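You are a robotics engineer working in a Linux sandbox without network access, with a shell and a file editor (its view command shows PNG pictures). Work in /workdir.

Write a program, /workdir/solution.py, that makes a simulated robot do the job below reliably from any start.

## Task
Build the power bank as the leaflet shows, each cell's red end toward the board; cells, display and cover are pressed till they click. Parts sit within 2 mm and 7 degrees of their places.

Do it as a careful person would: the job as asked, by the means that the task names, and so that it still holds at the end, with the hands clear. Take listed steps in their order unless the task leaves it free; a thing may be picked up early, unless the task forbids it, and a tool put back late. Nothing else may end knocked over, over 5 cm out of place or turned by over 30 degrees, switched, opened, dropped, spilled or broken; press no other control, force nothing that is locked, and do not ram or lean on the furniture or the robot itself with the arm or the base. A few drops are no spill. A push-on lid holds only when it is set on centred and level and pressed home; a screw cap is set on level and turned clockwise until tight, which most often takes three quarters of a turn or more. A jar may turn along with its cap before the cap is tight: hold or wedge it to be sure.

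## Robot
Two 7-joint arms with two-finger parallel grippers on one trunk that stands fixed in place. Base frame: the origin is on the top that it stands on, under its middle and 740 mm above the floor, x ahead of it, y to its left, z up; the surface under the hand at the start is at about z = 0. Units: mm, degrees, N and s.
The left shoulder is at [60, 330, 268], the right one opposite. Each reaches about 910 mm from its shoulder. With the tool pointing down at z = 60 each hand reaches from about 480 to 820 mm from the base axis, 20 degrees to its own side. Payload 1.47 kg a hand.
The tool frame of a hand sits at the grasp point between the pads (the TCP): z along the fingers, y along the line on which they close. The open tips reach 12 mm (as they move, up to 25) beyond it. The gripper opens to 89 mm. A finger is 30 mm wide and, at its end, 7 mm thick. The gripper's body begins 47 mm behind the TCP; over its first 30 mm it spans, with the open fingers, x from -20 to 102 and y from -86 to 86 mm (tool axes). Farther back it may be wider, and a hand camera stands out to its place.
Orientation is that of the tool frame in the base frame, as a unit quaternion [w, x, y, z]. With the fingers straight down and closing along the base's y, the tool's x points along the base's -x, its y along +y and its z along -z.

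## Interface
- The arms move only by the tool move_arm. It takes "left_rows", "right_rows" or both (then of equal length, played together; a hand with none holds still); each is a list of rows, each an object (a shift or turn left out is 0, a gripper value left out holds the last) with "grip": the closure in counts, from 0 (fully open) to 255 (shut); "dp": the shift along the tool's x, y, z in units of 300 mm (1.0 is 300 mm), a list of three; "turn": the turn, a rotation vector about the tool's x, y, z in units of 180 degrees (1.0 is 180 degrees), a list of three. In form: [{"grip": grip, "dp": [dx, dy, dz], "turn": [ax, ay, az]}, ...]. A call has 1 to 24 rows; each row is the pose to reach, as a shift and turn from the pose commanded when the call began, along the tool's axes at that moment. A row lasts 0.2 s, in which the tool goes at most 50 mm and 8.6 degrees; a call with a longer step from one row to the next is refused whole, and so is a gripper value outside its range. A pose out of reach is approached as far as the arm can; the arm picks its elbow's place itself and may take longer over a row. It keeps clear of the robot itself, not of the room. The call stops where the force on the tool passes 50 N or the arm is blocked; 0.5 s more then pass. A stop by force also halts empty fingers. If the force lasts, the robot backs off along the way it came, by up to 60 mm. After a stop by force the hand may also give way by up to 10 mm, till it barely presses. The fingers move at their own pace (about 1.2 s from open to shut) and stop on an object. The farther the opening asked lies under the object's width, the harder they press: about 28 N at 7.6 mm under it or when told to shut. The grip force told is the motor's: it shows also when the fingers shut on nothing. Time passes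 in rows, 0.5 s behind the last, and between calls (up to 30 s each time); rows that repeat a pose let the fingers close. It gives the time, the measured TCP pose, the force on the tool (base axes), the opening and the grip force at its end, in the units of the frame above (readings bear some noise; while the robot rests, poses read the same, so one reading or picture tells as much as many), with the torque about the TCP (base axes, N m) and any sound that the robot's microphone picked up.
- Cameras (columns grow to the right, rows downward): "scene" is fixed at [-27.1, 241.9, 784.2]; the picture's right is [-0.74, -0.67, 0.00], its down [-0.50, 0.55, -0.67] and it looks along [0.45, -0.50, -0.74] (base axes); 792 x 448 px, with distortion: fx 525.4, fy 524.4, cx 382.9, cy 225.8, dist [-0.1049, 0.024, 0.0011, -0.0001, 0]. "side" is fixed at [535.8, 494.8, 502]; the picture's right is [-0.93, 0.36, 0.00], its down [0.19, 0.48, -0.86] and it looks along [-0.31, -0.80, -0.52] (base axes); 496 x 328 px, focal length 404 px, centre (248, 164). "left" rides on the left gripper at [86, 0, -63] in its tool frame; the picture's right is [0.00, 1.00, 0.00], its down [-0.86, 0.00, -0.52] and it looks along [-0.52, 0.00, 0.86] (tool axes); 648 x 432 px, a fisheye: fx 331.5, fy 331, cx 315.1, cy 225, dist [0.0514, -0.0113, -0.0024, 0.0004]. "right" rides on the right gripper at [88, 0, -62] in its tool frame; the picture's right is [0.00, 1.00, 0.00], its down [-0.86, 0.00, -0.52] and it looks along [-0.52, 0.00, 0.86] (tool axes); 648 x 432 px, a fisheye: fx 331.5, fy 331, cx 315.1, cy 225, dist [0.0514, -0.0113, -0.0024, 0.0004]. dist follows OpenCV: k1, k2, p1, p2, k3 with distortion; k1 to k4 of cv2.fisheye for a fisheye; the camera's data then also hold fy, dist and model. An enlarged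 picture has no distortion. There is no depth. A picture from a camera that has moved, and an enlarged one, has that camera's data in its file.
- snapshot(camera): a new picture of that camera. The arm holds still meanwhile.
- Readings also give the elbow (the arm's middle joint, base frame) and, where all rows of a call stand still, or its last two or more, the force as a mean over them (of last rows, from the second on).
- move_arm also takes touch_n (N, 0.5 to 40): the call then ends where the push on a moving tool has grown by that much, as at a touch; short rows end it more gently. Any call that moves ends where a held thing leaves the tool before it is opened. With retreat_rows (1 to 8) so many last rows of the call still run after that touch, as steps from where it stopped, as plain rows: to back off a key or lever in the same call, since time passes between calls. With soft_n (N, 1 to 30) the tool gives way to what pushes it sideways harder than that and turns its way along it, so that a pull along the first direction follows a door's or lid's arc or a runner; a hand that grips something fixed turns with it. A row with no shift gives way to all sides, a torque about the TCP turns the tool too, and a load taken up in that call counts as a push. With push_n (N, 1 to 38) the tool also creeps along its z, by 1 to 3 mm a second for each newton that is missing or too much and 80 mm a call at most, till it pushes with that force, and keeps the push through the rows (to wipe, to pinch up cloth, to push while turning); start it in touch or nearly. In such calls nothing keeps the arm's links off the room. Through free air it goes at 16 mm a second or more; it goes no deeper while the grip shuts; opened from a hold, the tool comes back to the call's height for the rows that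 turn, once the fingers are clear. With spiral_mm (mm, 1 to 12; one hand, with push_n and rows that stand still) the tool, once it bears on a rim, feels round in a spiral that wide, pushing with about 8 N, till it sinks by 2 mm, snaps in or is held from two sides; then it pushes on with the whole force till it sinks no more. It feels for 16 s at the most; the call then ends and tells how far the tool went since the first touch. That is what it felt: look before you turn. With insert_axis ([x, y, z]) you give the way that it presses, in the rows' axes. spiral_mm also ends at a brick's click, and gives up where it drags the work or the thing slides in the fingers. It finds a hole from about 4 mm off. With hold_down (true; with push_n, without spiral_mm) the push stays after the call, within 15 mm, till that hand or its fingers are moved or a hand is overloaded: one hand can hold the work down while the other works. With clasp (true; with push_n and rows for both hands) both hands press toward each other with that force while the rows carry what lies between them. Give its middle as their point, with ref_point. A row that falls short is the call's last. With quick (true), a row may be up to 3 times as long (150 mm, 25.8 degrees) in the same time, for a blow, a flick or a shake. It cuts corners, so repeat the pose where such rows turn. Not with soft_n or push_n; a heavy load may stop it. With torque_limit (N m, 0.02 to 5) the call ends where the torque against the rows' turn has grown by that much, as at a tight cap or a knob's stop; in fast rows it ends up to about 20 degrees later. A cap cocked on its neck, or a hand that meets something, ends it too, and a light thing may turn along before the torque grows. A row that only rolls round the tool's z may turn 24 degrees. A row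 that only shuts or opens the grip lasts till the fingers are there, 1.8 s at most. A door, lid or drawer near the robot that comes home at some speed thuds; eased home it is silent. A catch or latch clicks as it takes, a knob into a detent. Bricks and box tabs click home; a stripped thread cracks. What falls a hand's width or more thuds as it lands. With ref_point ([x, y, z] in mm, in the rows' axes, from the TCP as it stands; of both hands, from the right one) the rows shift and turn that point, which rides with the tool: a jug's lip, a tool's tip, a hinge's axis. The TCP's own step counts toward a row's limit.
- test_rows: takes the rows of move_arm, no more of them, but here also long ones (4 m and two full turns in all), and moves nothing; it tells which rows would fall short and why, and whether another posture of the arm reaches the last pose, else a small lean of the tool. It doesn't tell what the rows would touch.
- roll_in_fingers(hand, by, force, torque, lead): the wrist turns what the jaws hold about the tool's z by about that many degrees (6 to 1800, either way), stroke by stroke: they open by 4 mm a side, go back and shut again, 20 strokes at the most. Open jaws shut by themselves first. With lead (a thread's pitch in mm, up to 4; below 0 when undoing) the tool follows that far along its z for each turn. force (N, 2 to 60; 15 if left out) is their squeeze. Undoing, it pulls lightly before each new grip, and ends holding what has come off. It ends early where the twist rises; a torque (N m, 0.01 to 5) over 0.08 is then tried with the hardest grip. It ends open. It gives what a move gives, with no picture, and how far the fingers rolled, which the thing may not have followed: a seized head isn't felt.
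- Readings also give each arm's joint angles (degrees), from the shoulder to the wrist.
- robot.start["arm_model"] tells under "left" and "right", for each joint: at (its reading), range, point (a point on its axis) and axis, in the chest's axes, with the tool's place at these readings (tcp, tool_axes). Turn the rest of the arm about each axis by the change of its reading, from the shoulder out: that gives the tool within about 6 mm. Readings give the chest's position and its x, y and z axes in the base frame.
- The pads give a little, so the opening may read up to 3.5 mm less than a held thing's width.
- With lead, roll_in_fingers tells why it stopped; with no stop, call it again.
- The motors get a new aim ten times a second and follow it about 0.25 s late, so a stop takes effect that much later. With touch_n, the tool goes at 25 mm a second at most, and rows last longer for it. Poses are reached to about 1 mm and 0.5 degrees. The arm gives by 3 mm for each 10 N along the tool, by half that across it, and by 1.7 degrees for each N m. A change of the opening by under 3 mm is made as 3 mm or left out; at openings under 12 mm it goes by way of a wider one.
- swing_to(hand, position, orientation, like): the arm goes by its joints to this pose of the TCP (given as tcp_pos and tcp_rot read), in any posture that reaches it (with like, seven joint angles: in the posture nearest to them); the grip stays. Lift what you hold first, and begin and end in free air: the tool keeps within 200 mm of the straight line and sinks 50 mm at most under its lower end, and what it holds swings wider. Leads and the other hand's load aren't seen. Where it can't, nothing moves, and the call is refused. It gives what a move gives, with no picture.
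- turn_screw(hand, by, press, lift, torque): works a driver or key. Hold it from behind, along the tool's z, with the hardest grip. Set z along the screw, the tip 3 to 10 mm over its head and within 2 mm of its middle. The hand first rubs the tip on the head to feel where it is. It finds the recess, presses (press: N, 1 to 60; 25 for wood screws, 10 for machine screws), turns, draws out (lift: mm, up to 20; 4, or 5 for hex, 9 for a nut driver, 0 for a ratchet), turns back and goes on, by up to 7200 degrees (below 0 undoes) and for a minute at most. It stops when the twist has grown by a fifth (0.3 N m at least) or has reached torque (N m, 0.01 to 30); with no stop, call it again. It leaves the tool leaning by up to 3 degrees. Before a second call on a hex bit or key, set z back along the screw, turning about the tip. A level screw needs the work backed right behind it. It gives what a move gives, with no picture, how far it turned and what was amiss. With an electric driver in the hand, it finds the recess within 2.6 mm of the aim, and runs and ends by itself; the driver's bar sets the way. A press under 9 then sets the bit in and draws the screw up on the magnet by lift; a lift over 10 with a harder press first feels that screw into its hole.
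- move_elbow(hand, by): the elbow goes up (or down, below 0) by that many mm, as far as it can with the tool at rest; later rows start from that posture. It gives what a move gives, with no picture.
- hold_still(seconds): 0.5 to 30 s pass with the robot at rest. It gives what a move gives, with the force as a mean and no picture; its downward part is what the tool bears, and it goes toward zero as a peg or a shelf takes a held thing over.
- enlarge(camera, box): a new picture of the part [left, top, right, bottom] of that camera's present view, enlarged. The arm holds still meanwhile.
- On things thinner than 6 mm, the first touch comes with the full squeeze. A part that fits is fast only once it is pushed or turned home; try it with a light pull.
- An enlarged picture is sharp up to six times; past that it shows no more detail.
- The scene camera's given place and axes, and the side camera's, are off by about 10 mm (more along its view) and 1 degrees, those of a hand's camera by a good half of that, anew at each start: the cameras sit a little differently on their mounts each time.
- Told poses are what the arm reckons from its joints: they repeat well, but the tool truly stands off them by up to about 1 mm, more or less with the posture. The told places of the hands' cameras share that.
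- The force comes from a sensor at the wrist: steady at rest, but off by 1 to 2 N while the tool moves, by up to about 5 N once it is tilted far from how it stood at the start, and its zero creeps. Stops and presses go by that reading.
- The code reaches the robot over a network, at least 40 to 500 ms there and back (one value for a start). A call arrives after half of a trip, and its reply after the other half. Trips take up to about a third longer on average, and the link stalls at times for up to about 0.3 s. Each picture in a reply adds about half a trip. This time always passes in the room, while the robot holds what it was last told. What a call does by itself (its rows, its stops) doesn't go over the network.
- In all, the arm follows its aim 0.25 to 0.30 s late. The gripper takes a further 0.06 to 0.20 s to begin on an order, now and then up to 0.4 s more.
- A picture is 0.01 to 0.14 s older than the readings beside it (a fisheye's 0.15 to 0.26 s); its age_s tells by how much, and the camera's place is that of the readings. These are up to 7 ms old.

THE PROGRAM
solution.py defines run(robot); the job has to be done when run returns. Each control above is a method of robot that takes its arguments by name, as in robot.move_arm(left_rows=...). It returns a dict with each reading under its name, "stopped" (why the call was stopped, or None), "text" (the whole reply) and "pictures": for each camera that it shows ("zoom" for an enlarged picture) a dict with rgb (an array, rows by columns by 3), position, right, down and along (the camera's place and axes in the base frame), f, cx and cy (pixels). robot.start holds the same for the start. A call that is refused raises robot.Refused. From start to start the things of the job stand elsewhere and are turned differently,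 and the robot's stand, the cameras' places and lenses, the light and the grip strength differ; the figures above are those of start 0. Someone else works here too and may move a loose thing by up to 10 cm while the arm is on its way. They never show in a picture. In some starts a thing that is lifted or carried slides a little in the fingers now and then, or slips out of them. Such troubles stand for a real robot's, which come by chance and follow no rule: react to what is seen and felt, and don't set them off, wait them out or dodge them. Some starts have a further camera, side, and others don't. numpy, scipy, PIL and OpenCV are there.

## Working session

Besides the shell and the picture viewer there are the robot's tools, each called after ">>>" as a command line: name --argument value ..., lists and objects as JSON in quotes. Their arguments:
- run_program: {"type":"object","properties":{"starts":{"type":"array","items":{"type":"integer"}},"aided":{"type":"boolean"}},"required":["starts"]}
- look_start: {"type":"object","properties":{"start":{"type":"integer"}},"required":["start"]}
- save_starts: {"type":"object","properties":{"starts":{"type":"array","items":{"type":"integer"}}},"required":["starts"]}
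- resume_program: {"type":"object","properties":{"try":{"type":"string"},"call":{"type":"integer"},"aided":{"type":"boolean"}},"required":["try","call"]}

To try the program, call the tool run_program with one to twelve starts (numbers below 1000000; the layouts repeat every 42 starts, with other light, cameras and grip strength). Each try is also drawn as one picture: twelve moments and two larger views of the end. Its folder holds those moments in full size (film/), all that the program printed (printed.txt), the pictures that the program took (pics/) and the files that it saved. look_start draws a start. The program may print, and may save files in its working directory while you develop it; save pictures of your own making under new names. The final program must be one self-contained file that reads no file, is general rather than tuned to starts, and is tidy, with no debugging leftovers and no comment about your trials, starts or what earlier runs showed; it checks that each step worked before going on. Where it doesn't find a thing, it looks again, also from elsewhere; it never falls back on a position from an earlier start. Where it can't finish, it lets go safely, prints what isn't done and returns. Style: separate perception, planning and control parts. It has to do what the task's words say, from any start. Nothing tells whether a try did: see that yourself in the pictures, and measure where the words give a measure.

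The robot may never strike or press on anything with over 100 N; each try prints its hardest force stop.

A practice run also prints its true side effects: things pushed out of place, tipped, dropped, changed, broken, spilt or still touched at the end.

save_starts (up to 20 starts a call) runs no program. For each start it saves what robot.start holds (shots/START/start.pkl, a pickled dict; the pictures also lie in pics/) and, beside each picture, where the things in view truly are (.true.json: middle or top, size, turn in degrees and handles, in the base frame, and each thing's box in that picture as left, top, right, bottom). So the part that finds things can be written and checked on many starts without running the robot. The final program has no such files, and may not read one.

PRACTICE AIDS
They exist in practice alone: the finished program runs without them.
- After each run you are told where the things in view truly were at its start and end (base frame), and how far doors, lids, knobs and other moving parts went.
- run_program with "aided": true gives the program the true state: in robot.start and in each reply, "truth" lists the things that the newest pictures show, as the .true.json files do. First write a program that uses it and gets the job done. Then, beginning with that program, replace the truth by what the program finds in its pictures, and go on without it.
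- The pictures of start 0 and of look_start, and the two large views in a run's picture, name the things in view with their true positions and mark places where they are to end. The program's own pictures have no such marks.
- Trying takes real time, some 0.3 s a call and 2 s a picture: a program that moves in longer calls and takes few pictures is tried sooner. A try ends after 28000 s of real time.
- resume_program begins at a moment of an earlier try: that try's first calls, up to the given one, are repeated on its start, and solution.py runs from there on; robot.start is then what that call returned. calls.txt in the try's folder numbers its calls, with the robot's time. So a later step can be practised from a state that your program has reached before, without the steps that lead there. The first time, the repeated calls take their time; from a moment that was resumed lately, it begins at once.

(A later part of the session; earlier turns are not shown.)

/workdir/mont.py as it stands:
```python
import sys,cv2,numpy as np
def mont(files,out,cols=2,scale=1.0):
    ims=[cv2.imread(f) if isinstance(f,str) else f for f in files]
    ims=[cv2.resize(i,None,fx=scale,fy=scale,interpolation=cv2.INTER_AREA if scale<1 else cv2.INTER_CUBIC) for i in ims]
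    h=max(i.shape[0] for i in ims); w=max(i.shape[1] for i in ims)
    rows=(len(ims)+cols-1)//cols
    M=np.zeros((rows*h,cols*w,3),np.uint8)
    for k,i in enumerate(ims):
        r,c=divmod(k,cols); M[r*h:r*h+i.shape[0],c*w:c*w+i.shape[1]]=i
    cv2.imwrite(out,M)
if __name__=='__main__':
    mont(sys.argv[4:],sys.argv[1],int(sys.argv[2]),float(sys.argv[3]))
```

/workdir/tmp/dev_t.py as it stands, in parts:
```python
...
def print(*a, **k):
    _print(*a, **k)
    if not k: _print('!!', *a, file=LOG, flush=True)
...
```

```bash
cd /workdir && cat dev.py; ls runs/036_start9/pics | sed -n 1,400p | grep png | tail -45 | tr '\n' ' '; cat src/d_fit.py
```

```text
# ---- development logging
import pickle, time, traceback, sys
np.set_printoptions(precision=1, suppress=True, linewidth=200)
LOG, FITS, CALLS = open('log.txt', 'w'), [], [0, -1]
def log(*a): print(*a, file=LOG, flush=True)
def ps(p): return '(%.1f %.1f %.1f | %.1f %.1f %.1f)' % (*p[:3, 3], *Rotation.from_matrix(p[:3, :3]).as_euler('xyz', degrees=True))
_print = print
def print(*a, **k):
    _print(*a, **k)
    if not k: _print('!!', *a, file=LOG, flush=True)
class Spy:
    def __init__(s, r): s.r, s.start, s.Refused = r, r.start, r.Refused
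    def __getattr__(s, n):
        def f(**k):
            CALLS[0] += 1; CALLS[1] += n in ('snapshot', 'enlarge')
            r = getattr(s.r, n)(**k)
            if n in ('move_arm', 'swing_to', 'hold_still'):
                rows = k.get('right_rows') or []
                log('  #%d %s' % (CALLS[0], n), len(rows), {a: b for a, b in k.items() if a.endswith('_n')}, 'grip %s' % rows[0]['grip'] if rows and 'grip' in rows[0] else '',
                    np.array(r['right_tcp_pos']), 'w', r['right_width'], 'F', np.array(r['right_wrist_force']), r.get('heard') or '', (r['stopped'] or '')[:75].replace('(right hand): the force on the tool changed by as much as was asked','TOUCH')[:60], np.round(r['right_joint angles']).astype(int) if len(rows) > 8 or n == 'swing_to' else '', k.get('like', '') and np.round(k['like']))
            return r
        return f
SCOUT, _si = [], Scout.__init__
def _init(s, p): _si(s, p); SCOUT.append(s)
Scout.__init__ = _init
_hv = Hand._view
def _view(self, picture):
    v = _hv(self, picture); v.call, v.tool, v.width = CALLS[1], self.pose, self.width
    v.meta = {k: x for k, x in picture.items() if k != 'rgb'}
    if v.model: log('  snapshot p%d' % v.call, ps(self.pose))
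    return v
Hand._view = _view
_locate = locate
def locate(view, shape, guess, span, turn, spread=None, axis=2):
    f = _locate(view, shape, guess, span, turn, spread, axis); who = sys._getframe(1).f_code.co_name; who = sys._getframe(3).f_code.co_name if who == 'plainest' else who
    if view is not None:
        FITS.append(dict(content=[(s.name, p) for s, p in SCOUT[0].built], call=view.call, meta=view.meta, tool=view.tool, width=view.width, error=view.camera.error.copy(), blockers=view.blockers, shape=shape.name, variant=(*Board.fallen, *Display.fallen, shape).index(shape),
                         guess=guess, span=span, turn=turn, spread=spread, axis=axis, pose=f.pose, q=f.quality, n=f.count, who=who))
    log('  fit p%s %s %s span %d q %.2f n %d' % (getattr(view, 'call', None), who, shape.name, span, f.quality, f.count), ps(f.pose), 'd', difference(guess, f.pose))
    return f
_cal = calibrate
def calibrate(camera, sightings):
    r = _cal(camera, sightings); log('calibrated', len(sightings), np.round(camera.error, 2).tolist(), ps(r[0]), 'residual %.2f' % r[1]); return r
def traced(cls, name, show=lambda s, a, r: ''):
    f = getattr(cls, name)
    def g(s, *a, **k):
        t = time.process_time(); log('>', name, *[x.name if isinstance(x, Shape) else x.shape.name + ps(x.pose) for x in a if isinstance(x, (Shape, Thing))])
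        r = f(s, *a, **k); log('<', name, '%.1fs' % (time.process_time() - t), show(s, a, r)); return r
    setattr(cls, name, g)
traced(Builder, 'plan', lambda s, a, r: r and 'cost %.0f open %.1f swing %s %s' % (r.grip.cost, r.grip.opening, r.begin.swing, ps(r.grip.tool)))
for n in ('fetch', 'place', 'press_home', 'lay_down', 'shift'): traced(Builder, n)
traced(Scout, 'review')
traced(Scout, 'sweep', lambda s, a, r: 'leaflet %.2f %s' % (s.leaflet_score, s.planner.room.leaflet and ps(s.planner.room.leaflet.pose)))
_ro = Builder.rests_on
def rests_on(s, part, seat):
    r = _ro(s, part, seat); d = difference(s.scout.case.pose @ seat, part.pose)
    if np.linalg.norm(d[:3]) < 20: log('rests_on', part.shape.name, d, r)
    return r
Builder.rests_on = rests_on
_run = run
def run(robot):
    try: _run(Spy(robot))
    except Exception: print(traceback.format_exc()[-1500:])
    finally: pickle.dump(FITS, open('fits.pkl', 'wb')); _print('calls', CALLS[0], 'pictures', CALLS[1] + 1, 'cpu %.0f' % time.process_time())
087_zoom.png 088_zoom.png 089_zoom.png 090_zoom.png 091_zoom.png 092_zoom.png 096_right.png 097_zoom.png 098_zoom.png 099_zoom.png 100_zoom.png 101_zoom.png 109_zoom.png 117_zoom.png 118_zoom.png 121_zoom.png 122_zoom.png 129_zoom.png 130_zoom.png 135_zoom.png 145_right.png 146_zoom.png 147_zoom.png 148_zoom.png 149_zoom.png 150_zoom.png 152_zoom.png 153_zoom.png 154_zoom.png 155_zoom.png 156_zoom.png 157_zoom.png 158_zoom.png 159_zoom.png 160_zoom.png 161_zoom.png 164_right.png 165_zoom.png 173_zoom.png 175_right.png 176_zoom.png 180_right.png 181_zoom.png 187_right.png 188_zoom.png 
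# ======================================================================== perception

class Camera:
    """What is known about one camera: how far it truly sits off its told place."""

    def __init__(self):
        self.error, self.calibrated = np.zeros(6), False


class View:
    """One picture with its lens and the place it was taken from."""

    def __init__(self, picture, camera):
        self.rgb = np.asarray(picture['rgb'])
        self.camera = camera
        axes = np.stack([picture[name] for name in ('right', 'down', 'along')], axis=1)
        self.told = pose(picture['position'], Rotation.from_matrix(axes).as_matrix())
        self.focal = np.array([picture['f'], picture.get('fy', picture['f'])], float)
        self.centre = np.array([picture['cx'], picture['cy']], float)
        self.model, self.dist = picture.get('model'), picture.get('dist')
        self.size = np.array(self.rgb.shape[1::-1])
        self.blockers = []
        self._smooth = {}

    @property
    def pose(self):
        return nudged(self.told, self.camera.error)

    def project(self, points, camera_pose=None):
        """Pixels of points; those behind the camera land far outside the picture."""
        local = apply(inverse(self.pose if camera_pose is None else camera_pose), points)
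        radius = np.maximum(np.hypot(local[..., 0], local[..., 1]), 1e-9)
        theta = np.arctan2(radius, local[..., 2])
        if self.model == 'fisheye':
            bent = theta * (1 + sum(k * theta ** (2 * i + 2) for i, k in enumerate(self.dist)))
            bent = np.where(theta < 1.4, bent, 9.0)
        else:
            bent = np.tan(np.minimum(theta, 1.4))
            if self.model == 'radial':
                bent = np.where(bent < 1.2, bent * (1 + self.dist[0] * bent ** 2 + self.dist[1] * bent ** 4), 9.0)
        return local[..., :2] * (bent / radius)[..., None] * self.focal + self.centre

    def inside(self, pixels, margin=0):
        return np.all((pixels >= margin) & (pixels <= self.size - 1 - margin), axis=-1)

    def pixels_per_mm(self, point):
        return self.focal[0] / np.linalg.norm(np.asarray(point) - self.told[:3, 3])

    def smooth(self, sigma):
        sigma = round(float(sigma), 1)
        if sigma not in self._smooth:
            self._smooth[sigma] = cv2.GaussianBlur(self.rgb.astype(np.float32), (0, 0), sigma)
        return self._smooth[sigma]

    def sample(self, pixels, sigma=0.6):
        """Red, green, blue and tealness at pixels."""
        flat = np.clip(pixels, -9, 3000).astype(np.float32).reshape(len(pixels), -1, 2)
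        r, g, b = cv2.split(cv2.remap(self.smooth(sigma), flat[..., 0], flat[..., 1], cv2.INTER_LINEAR,
                                      borderMode=cv2.BORDER_REPLICATE))
        return np.stack([r, g, b, 100 * (g - r) / (g + r + 20)], axis=-1).reshape(*pixels.shape[:-1], 4)

    def hidden(self, points, boxes=()):
        """Which points lie behind the fingers or behind one of the (frame, low, high) boxes."""
        result = np.zeros(points.shape[:-1], bool)
        eye = self.pose[:3, 3]
        for frame, low, high in [*self.blockers, *boxes]:
            to_box = inverse(frame)
            start, way = apply(to_box, eye), (points - eye) @ to_box[:3, :3].T
            way = np.where(np.abs(way) < 1e-9, 1e-9, way)
            a, b = (np.asarray(low) - start) / way, (np.asarray(high) - start) / way
            enter, leave = np.minimum(a, b).max(axis=-1), np.maximum(a, b).min(axis=-1)
            result |= (enter < leave) & (enter < 1) & (leave > 0)
        return result


def visible_edges(view, shape, place):
    """The edges of a shape that a view can show, their pixels and the outward normals there."""
    edges = shape.edges(apply(inverse(place), view.pose[:3, 3]))
    points = apply(place, edges.points)
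    keep = view.inside(view.project(points), 5) & ~view.hidden(points, [(place, *b) for b in shape.walls])
    edges = edges[keep]
    pixels, ahead, outside = (view.project(apply(place, edges.points + step))
                              for step in (0, 0.2 * edges.along, 0.2 * edges.out))
    normals = unit(ahead - pixels)[:, ::-1] * (1, -1)
    normals *= np.sign(np.sum(normals * (outside - pixels), axis=1))[:, None]
    return edges, pixels, normals


@dataclass
class Matches:
    """Model points paired with the picture's edges; 'asked' counts the unpaired ones too."""
    view: View
    points: np.ndarray
    pixels: np.ndarray
    normals: np.ndarray
    weights: np.ndarray
    asked: int

    def gaps(self, place, camera_pose=None):
        seen = self.view.project(apply(place, self.points), camera_pose)
        return np.sum((seen - self.pixels) * self.normals, axis=1)


def contrast(steps, colours):
    """How well steps of colour, from the outer side of edges to the inner side, suit their mixes."""
    return np.where(colours.any(axis=-1), np.sum(steps * colours, axis=-1),
                    0.5 * np.linalg.norm(steps[..., :3], axis=-1))


def match_edges(view, shape, place, reach):
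    """Seek each visible edge across its length, up to 'reach' mm from where it is expected."""
    edges, pixels, normals = visible_edges(view, shape, place)
    if not len(edges):
        return Matches(view, edges.points, pixels, normals, np.zeros(0), 0)
    span = max(2.5, reach * view.pixels_per_mm(place[:3, 3]))
    offsets = np.arange(-np.ceil(span) - 3, np.ceil(span) + 3.1, 0.5)
    tangents = normals[:, ::-1] * (1, -1)
    grid = (pixels[:, None, None] + offsets[None, :, None, None] * normals[:, None, None]
            + np.array([-1.5, 0, 1.5])[None, None, :, None] * tangents[:, None, None])
    slopes = ndimage.gaussian_filter1d(view.sample(grid).mean(axis=2), 1.6, axis=1, order=1, mode='nearest')
    drop = contrast(-5 * slopes, edges.colour[:, None])
    peak = (drop >= np.roll(drop, 1, 1)) & (drop > np.roll(drop, -1, 1)) & (np.abs(offsets) <= span)
    merit = np.where(peak, np.maximum(drop, 0) * np.exp(-(offsets / span) ** 2), 0)
    rows, best = np.arange(len(edges)), np.clip(merit.argmax(axis=1), 1, len(offsets) - 2)
    before, top, after = (drop[rows, best + k] for k in (-1, 0, 1))
    where = offsets[best] + 0.25 * (before - after) / np.minimum(before - 2 * top + after, -1e-6)
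    found = (merit[rows, best] > 0) & (top > 5)
    return Matches(view, edges.points[found], (pixels + where[:, None] * normals)[found],
                   normals[found], np.sqrt(np.minimum(top[found] / 25, 1)), len(edges))


@dataclass
class Fit:
    """A fitted pose; 'quality' is the share of the visible edges that lie where they should."""
    pose: np.ndarray
    quality: float
    count: int

    def good(self, quality=0.6, count=40):
        return self.quality >= quality and self.count >= count


def search(view, shape, start, span, turn, step, axis):
    """The pose near 'start' with the best edges: turned about one of its axes, shifted along the others."""
    edges, _, normals = visible_edges(view, shape, start)
    if len(edges) < 12:
        return start
    every = slice(None, None, 1 + len(edges) // 160)
    edges, normals = edges[every], normals[every]
    across = np.delete(np.eye(3), axis, axis=0)
    turn_step = np.degrees(step / np.abs(edges.points @ across.T).max())
    offsets, angles = (np.arange(-int(np.ceil(limit / size)), int(np.ceil(limit / size)) + 1) * size
                       for limit, size in ((span, step), (turn, turn_step)))
    shifts = np.array(list(itertools.product(offsets, offsets))) @ across
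    width = max(1.0, 0.7 * step * view.pixels_per_mm(start[:3, 3]))
    best = (-np.inf, start)
    for angle in angles:
        rotation = rot('xyz'[axis], angle)
        pixels = view.project(apply(start, shifts[:, None] + edges.points @ rotation.T))
        inner, outer = (view.sample(pixels + side * width * normals, 0.6 * width) for side in (-1, 1))
        score = np.maximum(np.tanh(contrast(inner - outer, edges.colour) / 20), -0.3).mean(axis=1)
        score -= 0.03 * (np.sum(shifts ** 2, axis=1) / max(span, step) ** 2 + (angle / max(turn, turn_step)) ** 2)
        if score.max() > best[0]:
            best = (score.max(), start @ pose(shifts[score.argmax()], rotation))
    return best[1]


def edge_system(matches, place, reach, move):
    """Weighted gaps (mm) of matched edges and their slopes; move(step) gives part and camera pose."""
    scale = matches.view.pixels_per_mm(place[:3, 3])
    gaps = matches.gaps(*move(np.zeros(6))) / scale
    slopes = np.stack([(matches.gaps(*move(1e-3 * e)) / scale - gaps) / 1e-3 for e in np.eye(6)], axis=1)
    weights = matches.weights / np.sqrt(1 + (gaps / max(0.3 * reach, 0.5 / scale)) ** 2)
    weights = weights * np.sqrt(30 / max(len(gaps), 30)) / max(0.06, 0.3 / scale)
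    return gaps * weights, slopes * weights[:, None]


def refine(view, shape, start, spread, reaches=(1.6, 1.0, 0.6, 0.4)):
    """Fit a pose to the edges; 'spread' tells how far it may lie from 'start' along and about each axis."""
    place, stiffness = start, 1 / np.asarray(spread, float)
    for reach in reaches:
        matches = match_edges(view, shape, place, reach)
        if len(matches.points) < 10:
            return Fit(place, 0.0, matches.asked)
        for _ in range(3):
            gaps, slopes = edge_system(matches, place, reach, lambda step: (nudged(place, step), None))
            step = np.linalg.lstsq(np.vstack([slopes, np.diag(stiffness)]),
                                   -np.r_[gaps, stiffness * difference(start, place)], rcond=None)[0]
            place = nudged(place, step)
    matches = match_edges(view, shape, place, 1.6 * shape.tolerance)
    tolerance = shape.tolerance * max(3.6, view.pixels_per_mm(place[:3, 3]))
    return Fit(place, np.sum(np.abs(matches.gaps(place)) < tolerance) / max(matches.asked, 1), matches.asked)


def locate(view, shape, guess, span, turn, spread, axis=2):
    """Search within 'span' mm and 'turn' degrees of a guess, then fit."""
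    if view is None:
        return Fit(guess, 0.0, 0)
    start = guess
    if span > 5:
        start = search(view, shape, start, span, turn, 2.0, axis)
        span, turn = 2.0, min(turn, np.degrees(2.0 / max(shape.high[:2])))
    if span:
        start = search(view, shape, start, span, turn, 0.7, axis)
    return refine(view, shape, start, spread)


def plainest(view, shape, groups):
    """Try groups of searches, the plainest first, until one gives a good fit. A later fit must be clearly better."""
    best = Fit(groups[0][0][0], -1.0, 0)
    for group in groups:
        for trial in group:
            fit = locate(view, shape, *trial)
            if fit.quality > best.quality + 0.05 and fit.count > best.count / 2:
                best = fit
            if best.good(0.95):
                break
        if best.good(0.75):
            break
    return best


def tilted(shape, place, axis, angle):
    """A pose turned about one of its axes through the middle of the thing."""
    return place @ pose(shape.middle, rot(axis, angle)) @ pose(-shape.middle)


def grounded(view, shape, place, height):
    """A pose shifted along the line of sight until the thing's lowest corner is at a height."""
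    ray = place[:3, 3] - view.pose[:3, 3]
    return shifted(place, ray * (height - apply(place, shape.outline())[:, 2].min()) / ray[2])


def fit_propped(view, shape, fit):
    """Tilt a poor fit step by step, in case the thing lies with one side up on another."""
    steps = [(axis, sign * min(18, np.degrees(4.5 / half))) for sign in (1, -1)
             for axis, half, spread in zip('xy', shape.high[1::-1], shape.spread[3:]) if spread > 1]
    spread, best = np.multiply(shape.spread, (1, 1, 1, 3, 3, 1)), fit
    for _ in range(3):
        trial = plainest(view, shape, [[(grounded(view, shape, tilted(shape, best.pose, *step), 2), 4, 6, spread)
                                        for step in steps]])
        if trial.good(max(0.75, fit.quality + 0.1), fit.count / 2):
            return trial
        if trial.quality < best.quality + 0.03:
            break
        best = trial
    return fit


def fit_lying(view, shape, guess, span, turn):
    """Fit a thing that lies flat and near the guess, or else tilted, farther off, turned round or propped up."""
    flat = guess if tilt_of(guess) < 3 else flat_pose(*guess[:3, 3], yaw_of(guess))
    starts = [(flat, guess, span, turn), (flat, guess, 12, 15)]
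    if shape.twin is not None:
        starts.append((flat @ shape.twin, flat @ shape.twin, 8, 12))
    fit = plainest(view, shape, [[(settled, *reach, shape.settled), (free, *reach, shape.spread)]
                                 for settled, free, *reach in starts])
    if isinstance(shape, Case):
        return fit
    if fit.good(0.25) and not fit.good(0.75):
        fit = fit_propped(view, shape, fit)
    if fit.good() and apply(fit.pose, shape.outline())[:, 2].min() < -1:
        fit.pose = grounded(view, shape, fit.pose, 0)
    return fit


def fit_roughly(view, shape, guess, span, turn):
    """Fit a thing through a camera whose place is not yet well known, least of all along its view."""
    nearer = unit(view.pose[:3, 3] - guess[:3, 3]) if view else np.zeros(3)
    return plainest(view, shape, [[(shifted(guess, depth * nearer), span, turn, (9, 9, 9, 3, 3, 9))]
                                  for depth in (0, 12, -12, 24, -24)])


def fit_held(view, shape, guess, axis):
    """Fit a part that has one of its axes across the fingers: it may have slid along them and turned about that."""
    spread = np.array((3, 1, 2, 1.5, 5, 1.5) if axis else (1, 3, 2, 5, 1.5, 1.5))
    spread[3] = min(spread[3], shape.spread[3])
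    turned = [tilted(shape, guess, 'xy'[axis], angle) for angle in (12, -12, 25, -25)]
    return plainest(view, shape, [[(guess, 0, 0, spread), (guess, 2, 3, spread, axis), (guess, 2, 1.5, spread)],
                                  [(start, 5, 7, spread, axis) for start in (guess, *turned)],
                                  [(guess, 10, 20, spread, axis)]])


def calibrate(camera, sightings):
    """Set a hand camera's error so that all (view, fitted pose) of one resting thing agree."""
    seen = [(view.told, inverse(view.pose) @ place) for view, place in sightings]

    def residuals(x):
        common = nudged(sightings[0][1], x[6:])
        gaps = [difference(common, nudged(told, x[:6]) @ relative) / (0.3, 0.3, 0.3, 0.15, 0.15, 0.08)
                for told, relative in seen]
        return np.r_[np.concatenate(gaps), x[:3] / 6, x[3:6] / 0.8]

    solution = least_squares(residuals, np.r_[camera.error, np.zeros(6)], loss='soft_l1', f_scale=1.5)
    camera.error = solution.x[:6]
    return nudged(sightings[0][1], solution.x[6:]), float(np.sqrt(np.mean(solution.fun[:-6] ** 2)))
```

```bash
cd /workdir && python3 -c "
from PIL import Image
a=[Image.open('runs/036_start9/pics/'+n).convert('RGB') for n in ('145_right.png','152_zoom.png','164_right.png','165_zoom.png')]
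W=sum(i.width for i in a[:2]); 
im=Image.new('RGB',(1300,900))
im.paste(a[0],(0,0)); im.paste(a[1].resize((432,432)),(650,0)); im.paste(a[2],(0,440)); im.paste(a[3].resize((432,432)),(650,440))
im.save('tmp/a.png'); print([i.size for i in a])"
```

```text
[(648, 432), (648, 648), (648, 432), (648, 648)]
```

View /workdir/tmp/a.png

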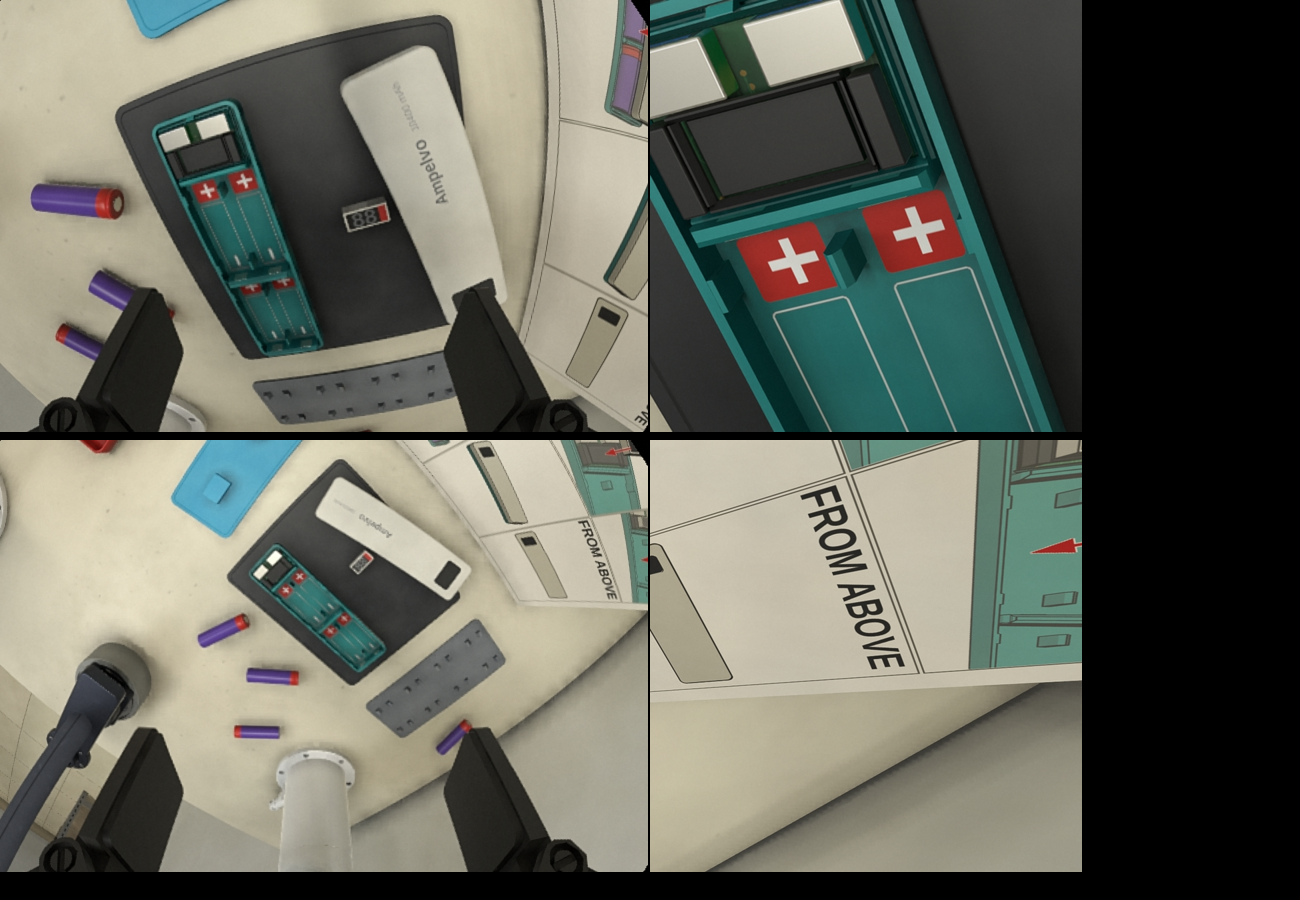

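```bash
cd /workdir && cat tmp/fits.py; cat runs/036_start9/pics/145_right.json; echo; cat src/a_head.py; grep -l "display slipped" runs/*/log.txt; grep -l "board slipped" runs/*/log.txt; grep -l "cover slipped" runs/*/log.txt
```

```text
import sys; sys.path.insert(0,'.'); sys.path.insert(0,'tmp')
from full import *
import pickle,glob,os
from mont import mont
np.set_printoptions(precision=2,suppress=True,linewidth=200)
SHP={s.name:s for s in (CASE,BOARD,DISPLAY,CELL,COVER)}
def rundir(r): return glob.glob('runs/%s*'%r)[0] if not os.path.isdir(r) else r
def pics(r): return [f for f in sorted(glob.glob(rundir(r)+'/pics/*.png'),key=lambda f:int(os.path.basename(f).split('_')[0])) if not os.path.basename(f).startswith('000')]
def load(r):
    F=pickle.load(open(rundir(r)+'/fits.pkl','rb')); P=pics(r)
    for f in F: f['file']=P[f['call']] if f['call']<len(P) else None; f['run']=r
    return F
def shape_of(f): return (*Board.fallen,*Display.fallen)[f['variant']] if f.get('variant',4)<4 else Case([(SHP[n],p) for n,p in f.get('content',())]) if f['shape']=='case' else SHP[f['shape']]
def view(f):
    cam=Camera(); cam.error=f['error']; v=View(dict(f['meta'],rgb=cv2.imread(f['file'])[...,::-1]),cam); v.blockers=list(f['blockers']); return v
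def draw(v,sh,pl,size=480,gamma=0.7,crop=1.2):
    im=(255*(v.rgb[...,::-1]/255.)**gamma).astype(np.uint8).copy()
    u=np.clip(v.project(apply(pl,sh.outline())),0,v.size); c=(u.min(0)+u.max(0))/2; h=max((u.max(0)-u.min(0)).max()/2*crop,20)
    if not crop: c=v.size/2; h=v.size.max()/2
    k=size/(2*h); M=np.array([[k,0,size/2-k*c[0]],[0,k,size/2-k*c[1]]]); im=cv2.warpAffine(im,M,(size,size),flags=cv2.INTER_CUBIC)
    e,px,n=visible_edges(v,sh,pl); m=match_edges(v,sh,pl,1.6*sh.tolerance); tol=sh.tolerance*max(3.6,v.pixels_per_mm(pl[:3,3])); ok={tuple(p) for p in m.points[np.abs(m.gaps(pl))<tol]} if len(m.points) else set()
    for p,q in zip(px,e.points): cv2.circle(im,tuple(np.round((p*k+M[:,2])*16).astype(int).tolist()),14,(0,255,0) if tuple(q) in ok else (0,255,255),-1,cv2.LINE_AA,4)
    return im
def label(im,t): cv2.putText(im,t,(4,16),0,0.5,(255,255,255),3); cv2.putText(im,t,(4,16),0,0.5,(0,0,0),1); return im
if __name__=='__main__':
    ims=[]; crop=1.2
    for a in sys.argv[1:]:
        if a=='full': crop=0; continue
        if '_' in a: F=load(a); continue
        fs=[f for f in F if f['call']==int(a)]
        if not fs: ims.append(label(cv2.resize(cv2.imread(pics(F[0]['run'])[int(a)]),(480,320)),'p'+a)); continue
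        f=max(fs,key=lambda f:f['q']); ims.append(label(draw(view(f),shape_of(f),f['pose'],crop=crop),'%s p%s %s q%.2f n%d'%(f['run'],a,f['shape'],f['q'],f['n'])))
    mont(ims,'tmp/a.png',3,1)
{"position": [328.7, -25.1, 171.7], "right": [0.9681, -0.2506, 0.0028], "down": [-0.2154, -0.826, 0.521], "along": [-0.1283, -0.5051, -0.8536], "f": 331.5, "cx": 315.1, "cy": 225.0, "fy": 331.0, "dist": [0.0514, -0.0113, -0.0024, 0.0004], "model": "fisheye", "age_s": 0.254}
"""Build the power bank: board, display, four cells and cover go into the case.

The parts of this file, in order:
  geometry     rigid transforms
  parts        shapes of the things, each in its own frame
  perception   finding things by colour, fitting their edges, calibrating a hand camera
  planning     arm kinematics, clearances, choice of grips and postures
  control      moves of one hand, with the checks that go with them
  task         the leaflet's steps, each one checked

Lengths are in mm, angles in degrees. A pose is a 4 x 4 matrix. A part's frame lies in the
middle of its underside (a cell's: in its middle); in the finished power bank all frames are
parallel, with x pointing away from the board's end.
"""
import itertools
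from contextlib import contextmanager
from dataclasses import dataclass

import cv2
import numpy as np
from scipy import ndimage
from scipy.optimize import least_squares
from scipy.spatial.transform import Rotation


# ======================================================================== geometry

def rot(axis, degrees):
    return Rotation.from_euler(axis, degrees, degrees=True).as_matrix()


def rotvec(vector):
    return Rotation.from_rotvec(vector, degrees=True).as_matrix()


def turn_of(matrix):
    return Rotation.from_matrix(matrix).as_rotvec(degrees=True)


def pose(position=(0, 0, 0), rotation=np.eye(3)):
    result = np.eye(4)
    result[:3, :3], result[:3, 3] = rotation, position
    return result


def flat_pose(x, y, z, yaw):
    return pose((x, y, z), rot('z', yaw))


def inverse(p):
    return pose(-p[:3, :3].T @ p[:3, 3], p[:3, :3].T)


def apply(p, points):
    return np.asarray(points, float) @ p[:3, :3].T + p[:3, 3]


def shifted(p, shift):
    return pose(p[:3, 3] + shift, p[:3, :3])


def raised(p, height):
    return shifted(p, (0, 0, height))


def nudged(p, step):
    """The pose moved by a shift and a turn, both along its own axes."""
    return p @ pose(step[:3], rotvec(step[3:6]))


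def difference(a, b):
    """The shift and turn, along a's axes, that lead from a to b."""
    d = inverse(a) @ b
    return np.r_[d[:3, 3], turn_of(d[:3, :3])]


def distance(a, b):
    return float(np.linalg.norm(a[:3, 3] - b[:3, 3]))


def angle_between(a, b):
    return float(np.linalg.norm(difference(a, b)[3:]))


def near(a, b, limit):
    """Whether two poses differ by less than so many mm and so many degrees."""
    return distance(a, b) < limit and angle_between(a, b) < limit


def yaw_of(p):
    return float(np.degrees(np.arctan2(p[1, 0], p[0, 0])))


def tilt_of(p):
    return float(np.degrees(np.arccos(np.clip(p[2, 2], -1, 1))))


def wrap(degrees):
    return (degrees + 180) % 360 - 180


def unit(v):
    v = np.asarray(v, float)
    return v / np.maximum(np.linalg.norm(v, axis=-1, keepdims=True), 1e-12)


def corners(low, high):
    return np.array(list(itertools.product(*zip(low, high))), float)


def box_distance(points, frame, low, high):
    """Signed distance of points from a box given in a frame."""
    local = apply(inverse(frame), points)
    out = np.maximum(np.asarray(low) - local, local - np.asarray(high))
    return np.linalg.norm(np.maximum(out, 0), axis=-1) + np.minimum(out.max(axis=-1), 0)


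def segment_distance(points, a, b):
    a, b = np.asarray(a, float), np.asarray(b, float)
    share = np.clip((points - a) @ (b - a) / max((b - a) @ (b - a), 1e-9), 0, 1)
    return np.linalg.norm(points - a - share[..., None] * (b - a), axis=-1)

runs/027_start14/log.txt
runs/029_start22/log.txt
runs/030_start0/log.txt
runs/034_start19/log.txt
runs/036_start9/log.txt
runs/022_start0/log.txt
runs/022_start3/log.txt
runs/029_start26/log.txt
runs/034_start23/log.txt
```

```bash
cd /workdir && cat src/f_arm.py src/g_plan.py
```

```text
# ======================================================================== planning

class Arm:
    """Kinematics of one arm. Joint angles come in batches, one posture a row."""

    def __init__(self, start, side):
        model = start['arm_model'][side]
        chest = pose(start['chest position'], np.array(start['chest axes']).T)
        points, axes = apply(chest, model['point']), unit(model['axis']) @ chest[:3, :3].T
        tool = chest @ pose(model['tcp'], Rotation.from_matrix(np.array(model['tool_axes']).T).as_matrix())
        self.limits = np.array(model['range'], float)
        self._set_chain(points, axes, tool)
        links = self.links(-np.array([model['at']], float))[0]
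        self._set_chain(np.array([apply(link, p) for link, p in zip(links, points)]),
                        np.array([link[:3, :3] @ a for link, a in zip(links, axes)]), links[6] @ tool)
        self.shoulder = self.points[0]
        self.signs = np.sign(self.axes[:, 1] + self.axes[:, 2])

    def _set_chain(self, points, axes, tool):
        self.points, self.axes, self.tool = points, axes, tool
        self._twists = np.zeros((7, 4, 4))
        for twist, p, (x, y, z) in zip(self._twists, points, axes):
            twist[:3, :3] = (0, -z, y), (z, 0, -x), (-y, x, 0)
            twist[:3, 3] = -twist[:3, :3] @ p
        self._squares = self._twists @ self._twists

    def links(self, angles):
        """How each link has moved from where it is when all joints read zero."""
        a = np.radians(angles)[..., None, None]
        result = np.eye(4) + np.sin(a) * self._twists + (1 - np.cos(a)) * self._squares
        for joint in range(1, 7):
            result[:, joint] = result[:, joint - 1] @ result[:, joint]
        return result

    def tools(self, angles):
        return self.links(angles)[:, 6] @ self.tool

    def step(self, angles, targets, damping=1e-4):
        """One least joint step toward the tool poses, as the arm takes it; and the gaps before it."""
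        links = self.links(angles)
        tools = links[:, 6] @ self.tool
        axes = np.einsum('njab,jb->nja', links[..., :3, :3], self.axes)
        points = np.einsum('njab,jb->nja', links[..., :3, :3], self.points) + links[..., :3, 3]
        slopes = np.concatenate([np.cross(axes, tools[:, None, :3, 3] - points) / 300, axes], axis=2)
        turns = Rotation.from_matrix(targets[:, :3, :3] @ tools[:, :3, :3].transpose(0, 2, 1)).as_rotvec()
        gaps = np.c_[(targets[:, :3, 3] - tools[:, :3, 3]) / 300, turns]
        normal = slopes.transpose(0, 2, 1) @ slopes + damping * np.eye(6)
        change = np.degrees(slopes @ np.linalg.solve(normal, gaps[..., None]))[..., 0]
        change *= 30 / np.maximum(np.abs(change).max(axis=1, keepdims=True), 30)
        return angles + change, 300 * np.linalg.norm(gaps, axis=1)

    def solve(self, seeds, targets, rounds=25):
        """Postures near the seeds that reach the tool poses, and which of them do."""
        angles = np.array(seeds, float)
        targets = np.broadcast_to(targets, (len(angles), 4, 4))
        for _ in range(rounds):
            angles, gaps = self.step(angles, targets, 2e-3)
            angles[:, ::2] = wrap(angles[:, ::2])
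        return angles, gaps < 0.5

    def room_to_limits(self, angles):
        return np.minimum(angles - self.limits[:, 0], self.limits[:, 1] - angles).min(axis=-1)

    def follow(self, angles, paths, slack=0.0):
        """The postures along paths of tool poses (path, step, 4, 4), and which paths the arm can keep to."""
        postures, kept = np.empty((*paths.shape[:2], 7)), np.ones(len(paths), bool)
        angles = np.broadcast_to(angles, (len(paths), 7))
        for index in range(paths.shape[1]):
            after, gaps = self.step(self.step(angles, paths[:, index])[0], paths[:, index])
            kept &= (gaps < 7 + slack) & (np.abs(after - angles).max(axis=1) < 22 + slack)
            postures[:, index] = angles = after
        return postures, kept


def spheres_along(a, b, radius, count):
    return np.c_[np.linspace(a, b, count), np.full(count, radius)]


# Spheres round the links, by link, from the shoulder with all joints at zero.
LINK_SPHERES = {0: spheres_along((0, 0, -250), (0, 0, 0), 54, 7),
                1: np.r_[spheres_along((0, 65, 0), (0, 65, 130), 52, 4), [(0, 0, 170, 50)]],
                2: spheres_along((10, 0, 220), (52, 0, 293), 52, 2),
                3: np.r_[spheres_along((52, -70, 293), (0, -65, 370), 52, 2), [(-25, -20, 430, 52)]],
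                4: [(-25, 0, 500, 46), (-25, -35, 570, 44), (-25, -35, 635, 42)],
                5: [(-25, 0, 635, 42), (-63, 0, 645, 46), (-101, 0, 635, 46), (-101, 0, 690, 42)]}
DOWN = np.diag([-1.0, 1.0, -1.0])
OPEN = 89.0
CARRY = 22.0           # how far over its place a part is lifted or brought
APPROACH = (37, 22)    # how far before a grip the hand lines up with it, and begins to feel its way


def tip_reach(width):
    """How far the finger tips reach beyond the TCP; they swing on an arc."""
    return np.sqrt(55 ** 2 - (width / 2 - 9) ** 2) - 30.05


def hand_spheres(width):
    """Points on the fingers and spheres round the rest of the hand, in the tool frame."""
    half, tip = width / 2, tip_reach(width)
    one_side = [(x, half + y, tip + z, 0) for x in np.linspace(-15, 15, 5) for y, z in ((0, 0), (7, 0))]
    one_side += [(x, half + 13, tip + z, 0) for x in (-15, 0, 15) for z in (-11, -30)]
    one_side += [(0, half + 17, tip - 48, 17), (0, 39 + 0.37 * width, -36 - 0.33 * width, 18),
                 (0, 24, -72, 33), (0, 10, -115, 39), (95, 11, -66, 15)]
    middle = [(0, 0, -172, 55), (-40, 0, -94, 26), (-40, 0, -112, 26), (94, 0, -83, 24), (62, 0, -105, 20)]
    return np.r_[one_side, np.multiply(one_side, (1, -1, 1, 1)), middle]


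def course_of(tool):
    """A tool pose as position, heading and lean (about the base's x and y), which blend well."""
    axis = np.cross((0, 0, -1), tool[:3, 2])
    lean = unit(axis) * np.degrees(np.arctan2(np.linalg.norm(axis), -tool[2, 2]))
    return np.r_[tool[:3, 3], yaw_of(rotvec(-lean) @ tool[:3, :3] @ DOWN), lean[:2]]


def poses_of(courses):
    courses = np.atleast_2d(courses)
    result = np.tile(np.eye(4), (len(courses), 1, 1))
    result[:, :3, :3] = rotvec(courses[:, [4, 5, 3]] * (1, 1, 0)) @ rotvec(courses[:, [3]] * (0, 0, 1)) @ DOWN
    result[:, :3, 3] = courses[:, :3]
    return result


def path_through(courses, stride=30.0, turn=7.0):
    """Tool poses, one a row, from the first course through the others."""
    steps = [courses[0]]
    for a, b in zip(courses[:-1], courses[1:]):
        count = max(np.linalg.norm((b - a)[:3]) / stride, np.linalg.norm((b - a)[3:]) / turn)
        steps.extend(np.linspace(a, b, int(np.ceil(count - 1e-3)) + 1)[1:])
    return poses_of(np.array(steps))


def courses_through(*tools):
    """The courses of tool poses, each reached from the last by the shorter turn."""
    courses = np.array([course_of(tool) for tool in tools])
    courses[:, 3] = np.unwrap(courses[:, 3], period=360)
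    return courses


def straight_path(start, goal, stride=30.0):
    return path_through(courses_through(start, goal), stride)


@dataclass(eq=False)
class Load:
    """What moves with the tool: the fingers' opening and perhaps a part, placed in the tool frame."""
    width: float
    shape: Shape = None
    place: np.ndarray = None

    def spheres(self):
        points = np.zeros((0, 3)) if self.shape is None else apply(self.place, self.shape.outline())
        return np.r_[hand_spheres(self.width), np.c_[points, np.zeros(len(points))]]


class Room:
    """The bench with its walls, the robot's own stand, the resting arm and the leaflet."""
    SIDE_WALL = -500.0

    def __init__(self, own_base, other_base):
        self.own_base, self.other_base = own_base[:2], other_base[:2]
        self.leaflet = None

    def gap(self, points):
        """Distance of points from all that stands fast, but for the table top and the arm in use."""
        x, y, z = np.moveaxis(points, -1, 0)
        gaps = [y - self.SIDE_WALL - 3,
                np.maximum(np.hypot(x, y) - 62, z - 80),
                box_distance(points, np.eye(4), (-92, -36, 72), (92, 36, 122)),
                segment_distance(points, (0, 0, 110), (-170, 0, 820)) - 28,
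                np.linalg.norm(points[..., :2] - self.other_base, axis=-1) - 125,
                np.maximum(self.other_base[1] - 45 - y, 320 - z)]
        if self.leaflet is None:
            return np.min([*gaps, np.maximum(415 - x, 415 - x + (z - 10) * 0.73) * 0.8, 575 - x], axis=0)
        back_wall = self.leaflet.pose[0, 3] + Leaflet.high[1] - 45 * (z > 240)
        return np.min([*gaps, self.leaflet.gap(points) - 4, back_wall - x], axis=0)

    def base_gap(self, points):
        """Distance of points from the flange of the arm in use."""
        return np.maximum(np.linalg.norm(points[..., :2] - self.own_base, axis=-1) - 68, points[..., 2] - 18)

    def guard_gap(self, points):
        """Distance of points from the room that the arm keeps free round its own foot."""
        return segment_distance(points - np.r_[self.own_base, 0], (16.5, 0, 57), (16.5, 0, 81)) - 71


@dataclass
class Move:
    """One move of a plan: through free air, or straight."""
    goal: np.ndarray
    load: Load
    things: tuple = ()
    free: bool = False


@dataclass
class Beginning:
    """The posture from which a plan begins, and whether the arm has to swing into it first."""
    angles: np.ndarray
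    tool: np.ndarray
    swing: bool = False


class Planner:
    """Finds ways on which the arm, the hand and what it holds stay clear of everything."""
    HUB = np.array([335.0, -50.0, 100.0])
    VIAS = ((330, -150), (360, -280), (270, -120), (420, -400), (450, -220))
    SWIVELS = (15, -20, 50, -55, 85)
    JOINT_MARGINS = (7, 7, 7, 4, 7, 7, 8)

    def __init__(self, arm, room):
        self.arm, self.room = arm, room
        self.owners = np.array([link for link, group in LINK_SPHERES.items() for _ in group])
        spheres = np.concatenate(list(LINK_SPHERES.values()))
        self.centres, self.radii = spheres[:, :3] + arm.shoulder, spheres[:, 3]
        # At the hub the arm can change its posture while the hand stays nearly in place.
        hub = poses_of(np.r_[self.HUB, 180 + self.bearing(self.HUB), 0, 0])
        self.hub = hub[0]
        self.hub_postures = [arm.solve(self.seeds(hub, swivel), hub)[0][0] for swivel in self.SWIVELS]

    def bearing(self, points):
        away = np.asarray(points)[..., :2] - self.arm.shoulder[:2]
        return np.degrees(np.arctan2(away[..., 1], away[..., 0]))

    # ---- clearances; each is a margin that must not fall below zero

    def hand_margins(self, tools, load, things):
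        """Margins of the hand's spheres at tool poses (..., 4, 4), and their places."""
        spheres = load.spheres()
        points = spheres[:, :3] @ np.swapaxes(tools[..., :3, :3], -1, -2) + tools[..., None, :3, 3]
        gaps = np.minimum(self.room.gap(points), self.room.base_gap(points))
        hand = np.arange(len(spheres)) < len(hand_spheres(load.width))
        gaps = np.where(hand, np.minimum(gaps, self.room.guard_gap(points)), gaps)
        low = hand & (points[..., 2] - spheres[:, 3] < 60)
        if low.any():
            near = points[low]
            gaps[low] = np.min([gaps[low], near[:, 2] - 1.2, *(thing.gap(near) - 0.8 for thing in things)], axis=0)
        return gaps - spheres[:, 3] + 8 * ~hand, points

    def margins(self, postures, load, things, slack=0.0):
        """Margins of the hand, the links and the joints in postures (n, 7); the hand gets little of the slack."""
        links = self.arm.links(postures)
        hand, points = self.hand_margins(links[:, 6] @ self.arm.tool, load, things)
        moved = links[:, self.owners]
        centres = np.einsum('nsab,sb->nsa', moved[..., :3, :3], self.centres) + moved[..., :3, 3]
        walls = (self.room.gap(centres) - self.radii - np.where(self.owners <= 3, 22, 8))[:, self.owners > 0]
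        inner, outer = self.owners <= 1, self.owners >= 4
        ends = np.concatenate([points, centres[:, outer]], axis=1)
        sizes = np.r_[load.spheres()[:, 3] + 12, self.radii[outer] + np.where(self.owners[outer] == 4, 28, 12)]
        own = np.min([np.linalg.norm(ends - centre[:, None], axis=-1) - radius for centre, radius
                      in zip(centres[:, inner].swapaxes(0, 1), self.radii[inner])], axis=0) - sizes
        joints = np.minimum(postures - self.arm.limits[:, 0], self.arm.limits[:, 1] - postures) - self.JOINT_MARGINS
        # With the upper arm upright and the elbow bent sideways, the arm's choice can't be foreseen.
        singular = np.hypot(postures[:, [1]], np.abs(postures[:, [2]]) - 90) - 16
        return np.concatenate([hand + slack / 4, *(part + slack for part in (walls, own, joints, singular))], axis=1)

    def first_clear(self, angles, paths, load, things=(), slack=0.0):
        """The first of the paths that is clear and the posture at its end, or None.

        A margin that is short already at the start must not grow shorter."""
        length = max(map(len, paths))
        padded = np.array([path[np.minimum(np.arange(length), len(path) - 1)] for path in paths])
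        postures, kept = self.arm.follow(angles, padded, slack)
        kept &= self.arm.room_to_limits(postures).min(axis=1) > 0
        for path, along in zip(itertools.compress(paths, kept), postures[kept]):
            margins = self.margins(along[:len(path)], load, things, slack)
            if np.all(margins >= np.minimum(margins[0], 0) - 0.5):
                return path, along[-1]
        return None

    # ---- ways through free air

    def lifted(self, tool, load, height):
        spheres = load.spheres()
        lowest = np.min(apply(tool, spheres[:, :3])[:, 2] - spheres[:, 3])
        return course_of(raised(tool, max(0.0, height - lowest)))

    def way(self, angles, start, goal, load, things, slack=0.0):
        """A clear path to the goal: up, across (straight or by the middle of the bench), down."""
        height = max([32.0, *(thing.top + 9 for thing in things)])
        begin, end = course_of(start), course_of(goal)
        a, b = self.lifted(start, load, height), self.lifted(goal, load, height)
        # Where the arm has no room to rise straight up, it rises away from its foot or toward the hub.
        asides = (0, 0), 45 * unit(a[:2] - self.arm.shoulder[:2]), 45 * unit(self.HUB[:2] - a[:2])
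        rise = self.first_clear(angles, [path_through([begin, a + np.r_[aside, 0, 0, 0, 0]]) for aside in asides],
                                load, things, slack)
        if rise is None:
            return None
        a[:2] = rise[0][-1, :2, 3]
        short = wrap(b[3] - a[3])
        direct, detours = [], [[] for _ in self.VIAS]
        for turn in (short, short - np.copysign(360, short)):
            b[3] = end[3] = a[3] + turn
            direct.append([begin, a, b.copy(), end.copy()])
            for paths, via in zip(detours, self.VIAS):
                for turned, leaned in itertools.product(((0.5, 0.5), (0, 1), (1, 1), (0, 0)), (0, 1)):
                    middle = [np.r_[via, max(a[2], b[2]), a[3] + share * turn, leaned * near[4:]]
                              for share, near in zip(turned, (a, b))]
                    paths.append([begin, a, *middle, b.copy(), end.copy()])
        for group in (direct, *detours):
            paths = [self.kept_high(path_through(courses), load, height, start, goal) for courses in group]
            found = self.first_clear(angles, paths, load, things, slack)
            if found:
                return found
        return None

    @staticmethod
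    def kept_high(path, load, height, start, goal):
        """The path raised wherever a turn of the hand would dip its load, but for over its two ends."""
        spheres = load.spheres()
        lowest = np.min(path[:, 2, :3] @ spheres[:, :3].T + path[:, 2, 3:] - spheres[:, 3], axis=1)
        away = np.min([np.abs(path - end)[:, :2].max(axis=(1, 2)) for end in (start, goal)], axis=0) > 1e-3
        path[:, 2, 3] += away * np.maximum(height - lowest, 0)
        return path

    def path_for(self, angles, start, move, slack=0.0):
        if move.free:
            return self.way(angles, start, move.goal, move.load, move.things, slack)
        return self.first_clear(angles, [straight_path(start, move.goal, 12.0)], move.load, move.things, slack)

    def rehearse(self, angles, start, moves, slack=0.0):
        """The posture after these moves, made one after the other; None if the arm can't make them."""
        for move in moves:
            found = self.path_for(angles, start, move, slack)
            if found is None:
                return None
            angles, start = found[1], move.goal
        return angles

    # ---- postures

    def seeds(self, tools, swivel):
        """Rough postures for tool poses, with the elbow swung round by so much."""
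        bearing = self.bearing(tools[:, :3, 3])
        heading = np.degrees(np.arctan2(-tools[:, 1, 0], -tools[:, 0, 0]))
        angles = np.tile([0.0, 0, swivel, 130, 0, 50, 0], (len(tools), 1))
        angles[:, 0], angles[:, 6] = bearing - swivel, wrap(180 + bearing - heading)
        return angles * self.arm.signs

    def reachable(self, tools, load):
        """For each tool pose and swivel: whether a clear posture reaches it."""
        result = np.zeros((len(tools), len(self.SWIVELS)), bool)
        for index, swivel in enumerate(self.SWIVELS):
            angles, reached = self.arm.solve(self.seeds(tools, swivel), tools)
            result[:, index] = reached & (self.margins(angles, load, ()).min(axis=1) >= 0)
        return result

    def way_out(self, here, move, slack):
        """A posture with the elbow swung round and the tool a little higher, from which a move can be made."""
        tool = raised(here.tool, 30)
        seeds = here.angles + np.outer((30, -30, 55, -55), (-1, 0, 1, 0, 0, 0, 0)) * self.arm.signs
        for angles in itertools.compress(*self.arm.solve(seeds, tool)):
            margins = self.margins(np.linspace(here.angles, angles, 15), move.load, move.things, slack)
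            if (20 < np.abs(angles - here.angles).max() < 90 and np.all(margins >= np.minimum(margins[0], 0) - 0.5)
                    and self.path_for(angles, tool, move)):
                return Beginning(angles, tool, True)
        return None

    def beginnings(self, here, swivels):
        """Where a plan may begin: as the arm stands, or at the hub in one of the given swivels."""
        return [here, *(Beginning(angles, self.hub, True) for angles in itertools.compress(self.hub_postures, swivels))]

    def first_possible(self, here, moves):
        """The beginning and the index of the first of these moves that can be made, else None."""
        swivels = [self.reachable(move.goal[None], move.load)[0] for move in moves]
        for stay in (True, False):
            for index, move in enumerate(moves):
                for begin in self.beginnings(here, swivels[index]) if swivels[index].any() else ():
                    if begin.swing != stay and self.path_for(begin.angles, begin.tool, move):
                        return begin, index
        return None
```

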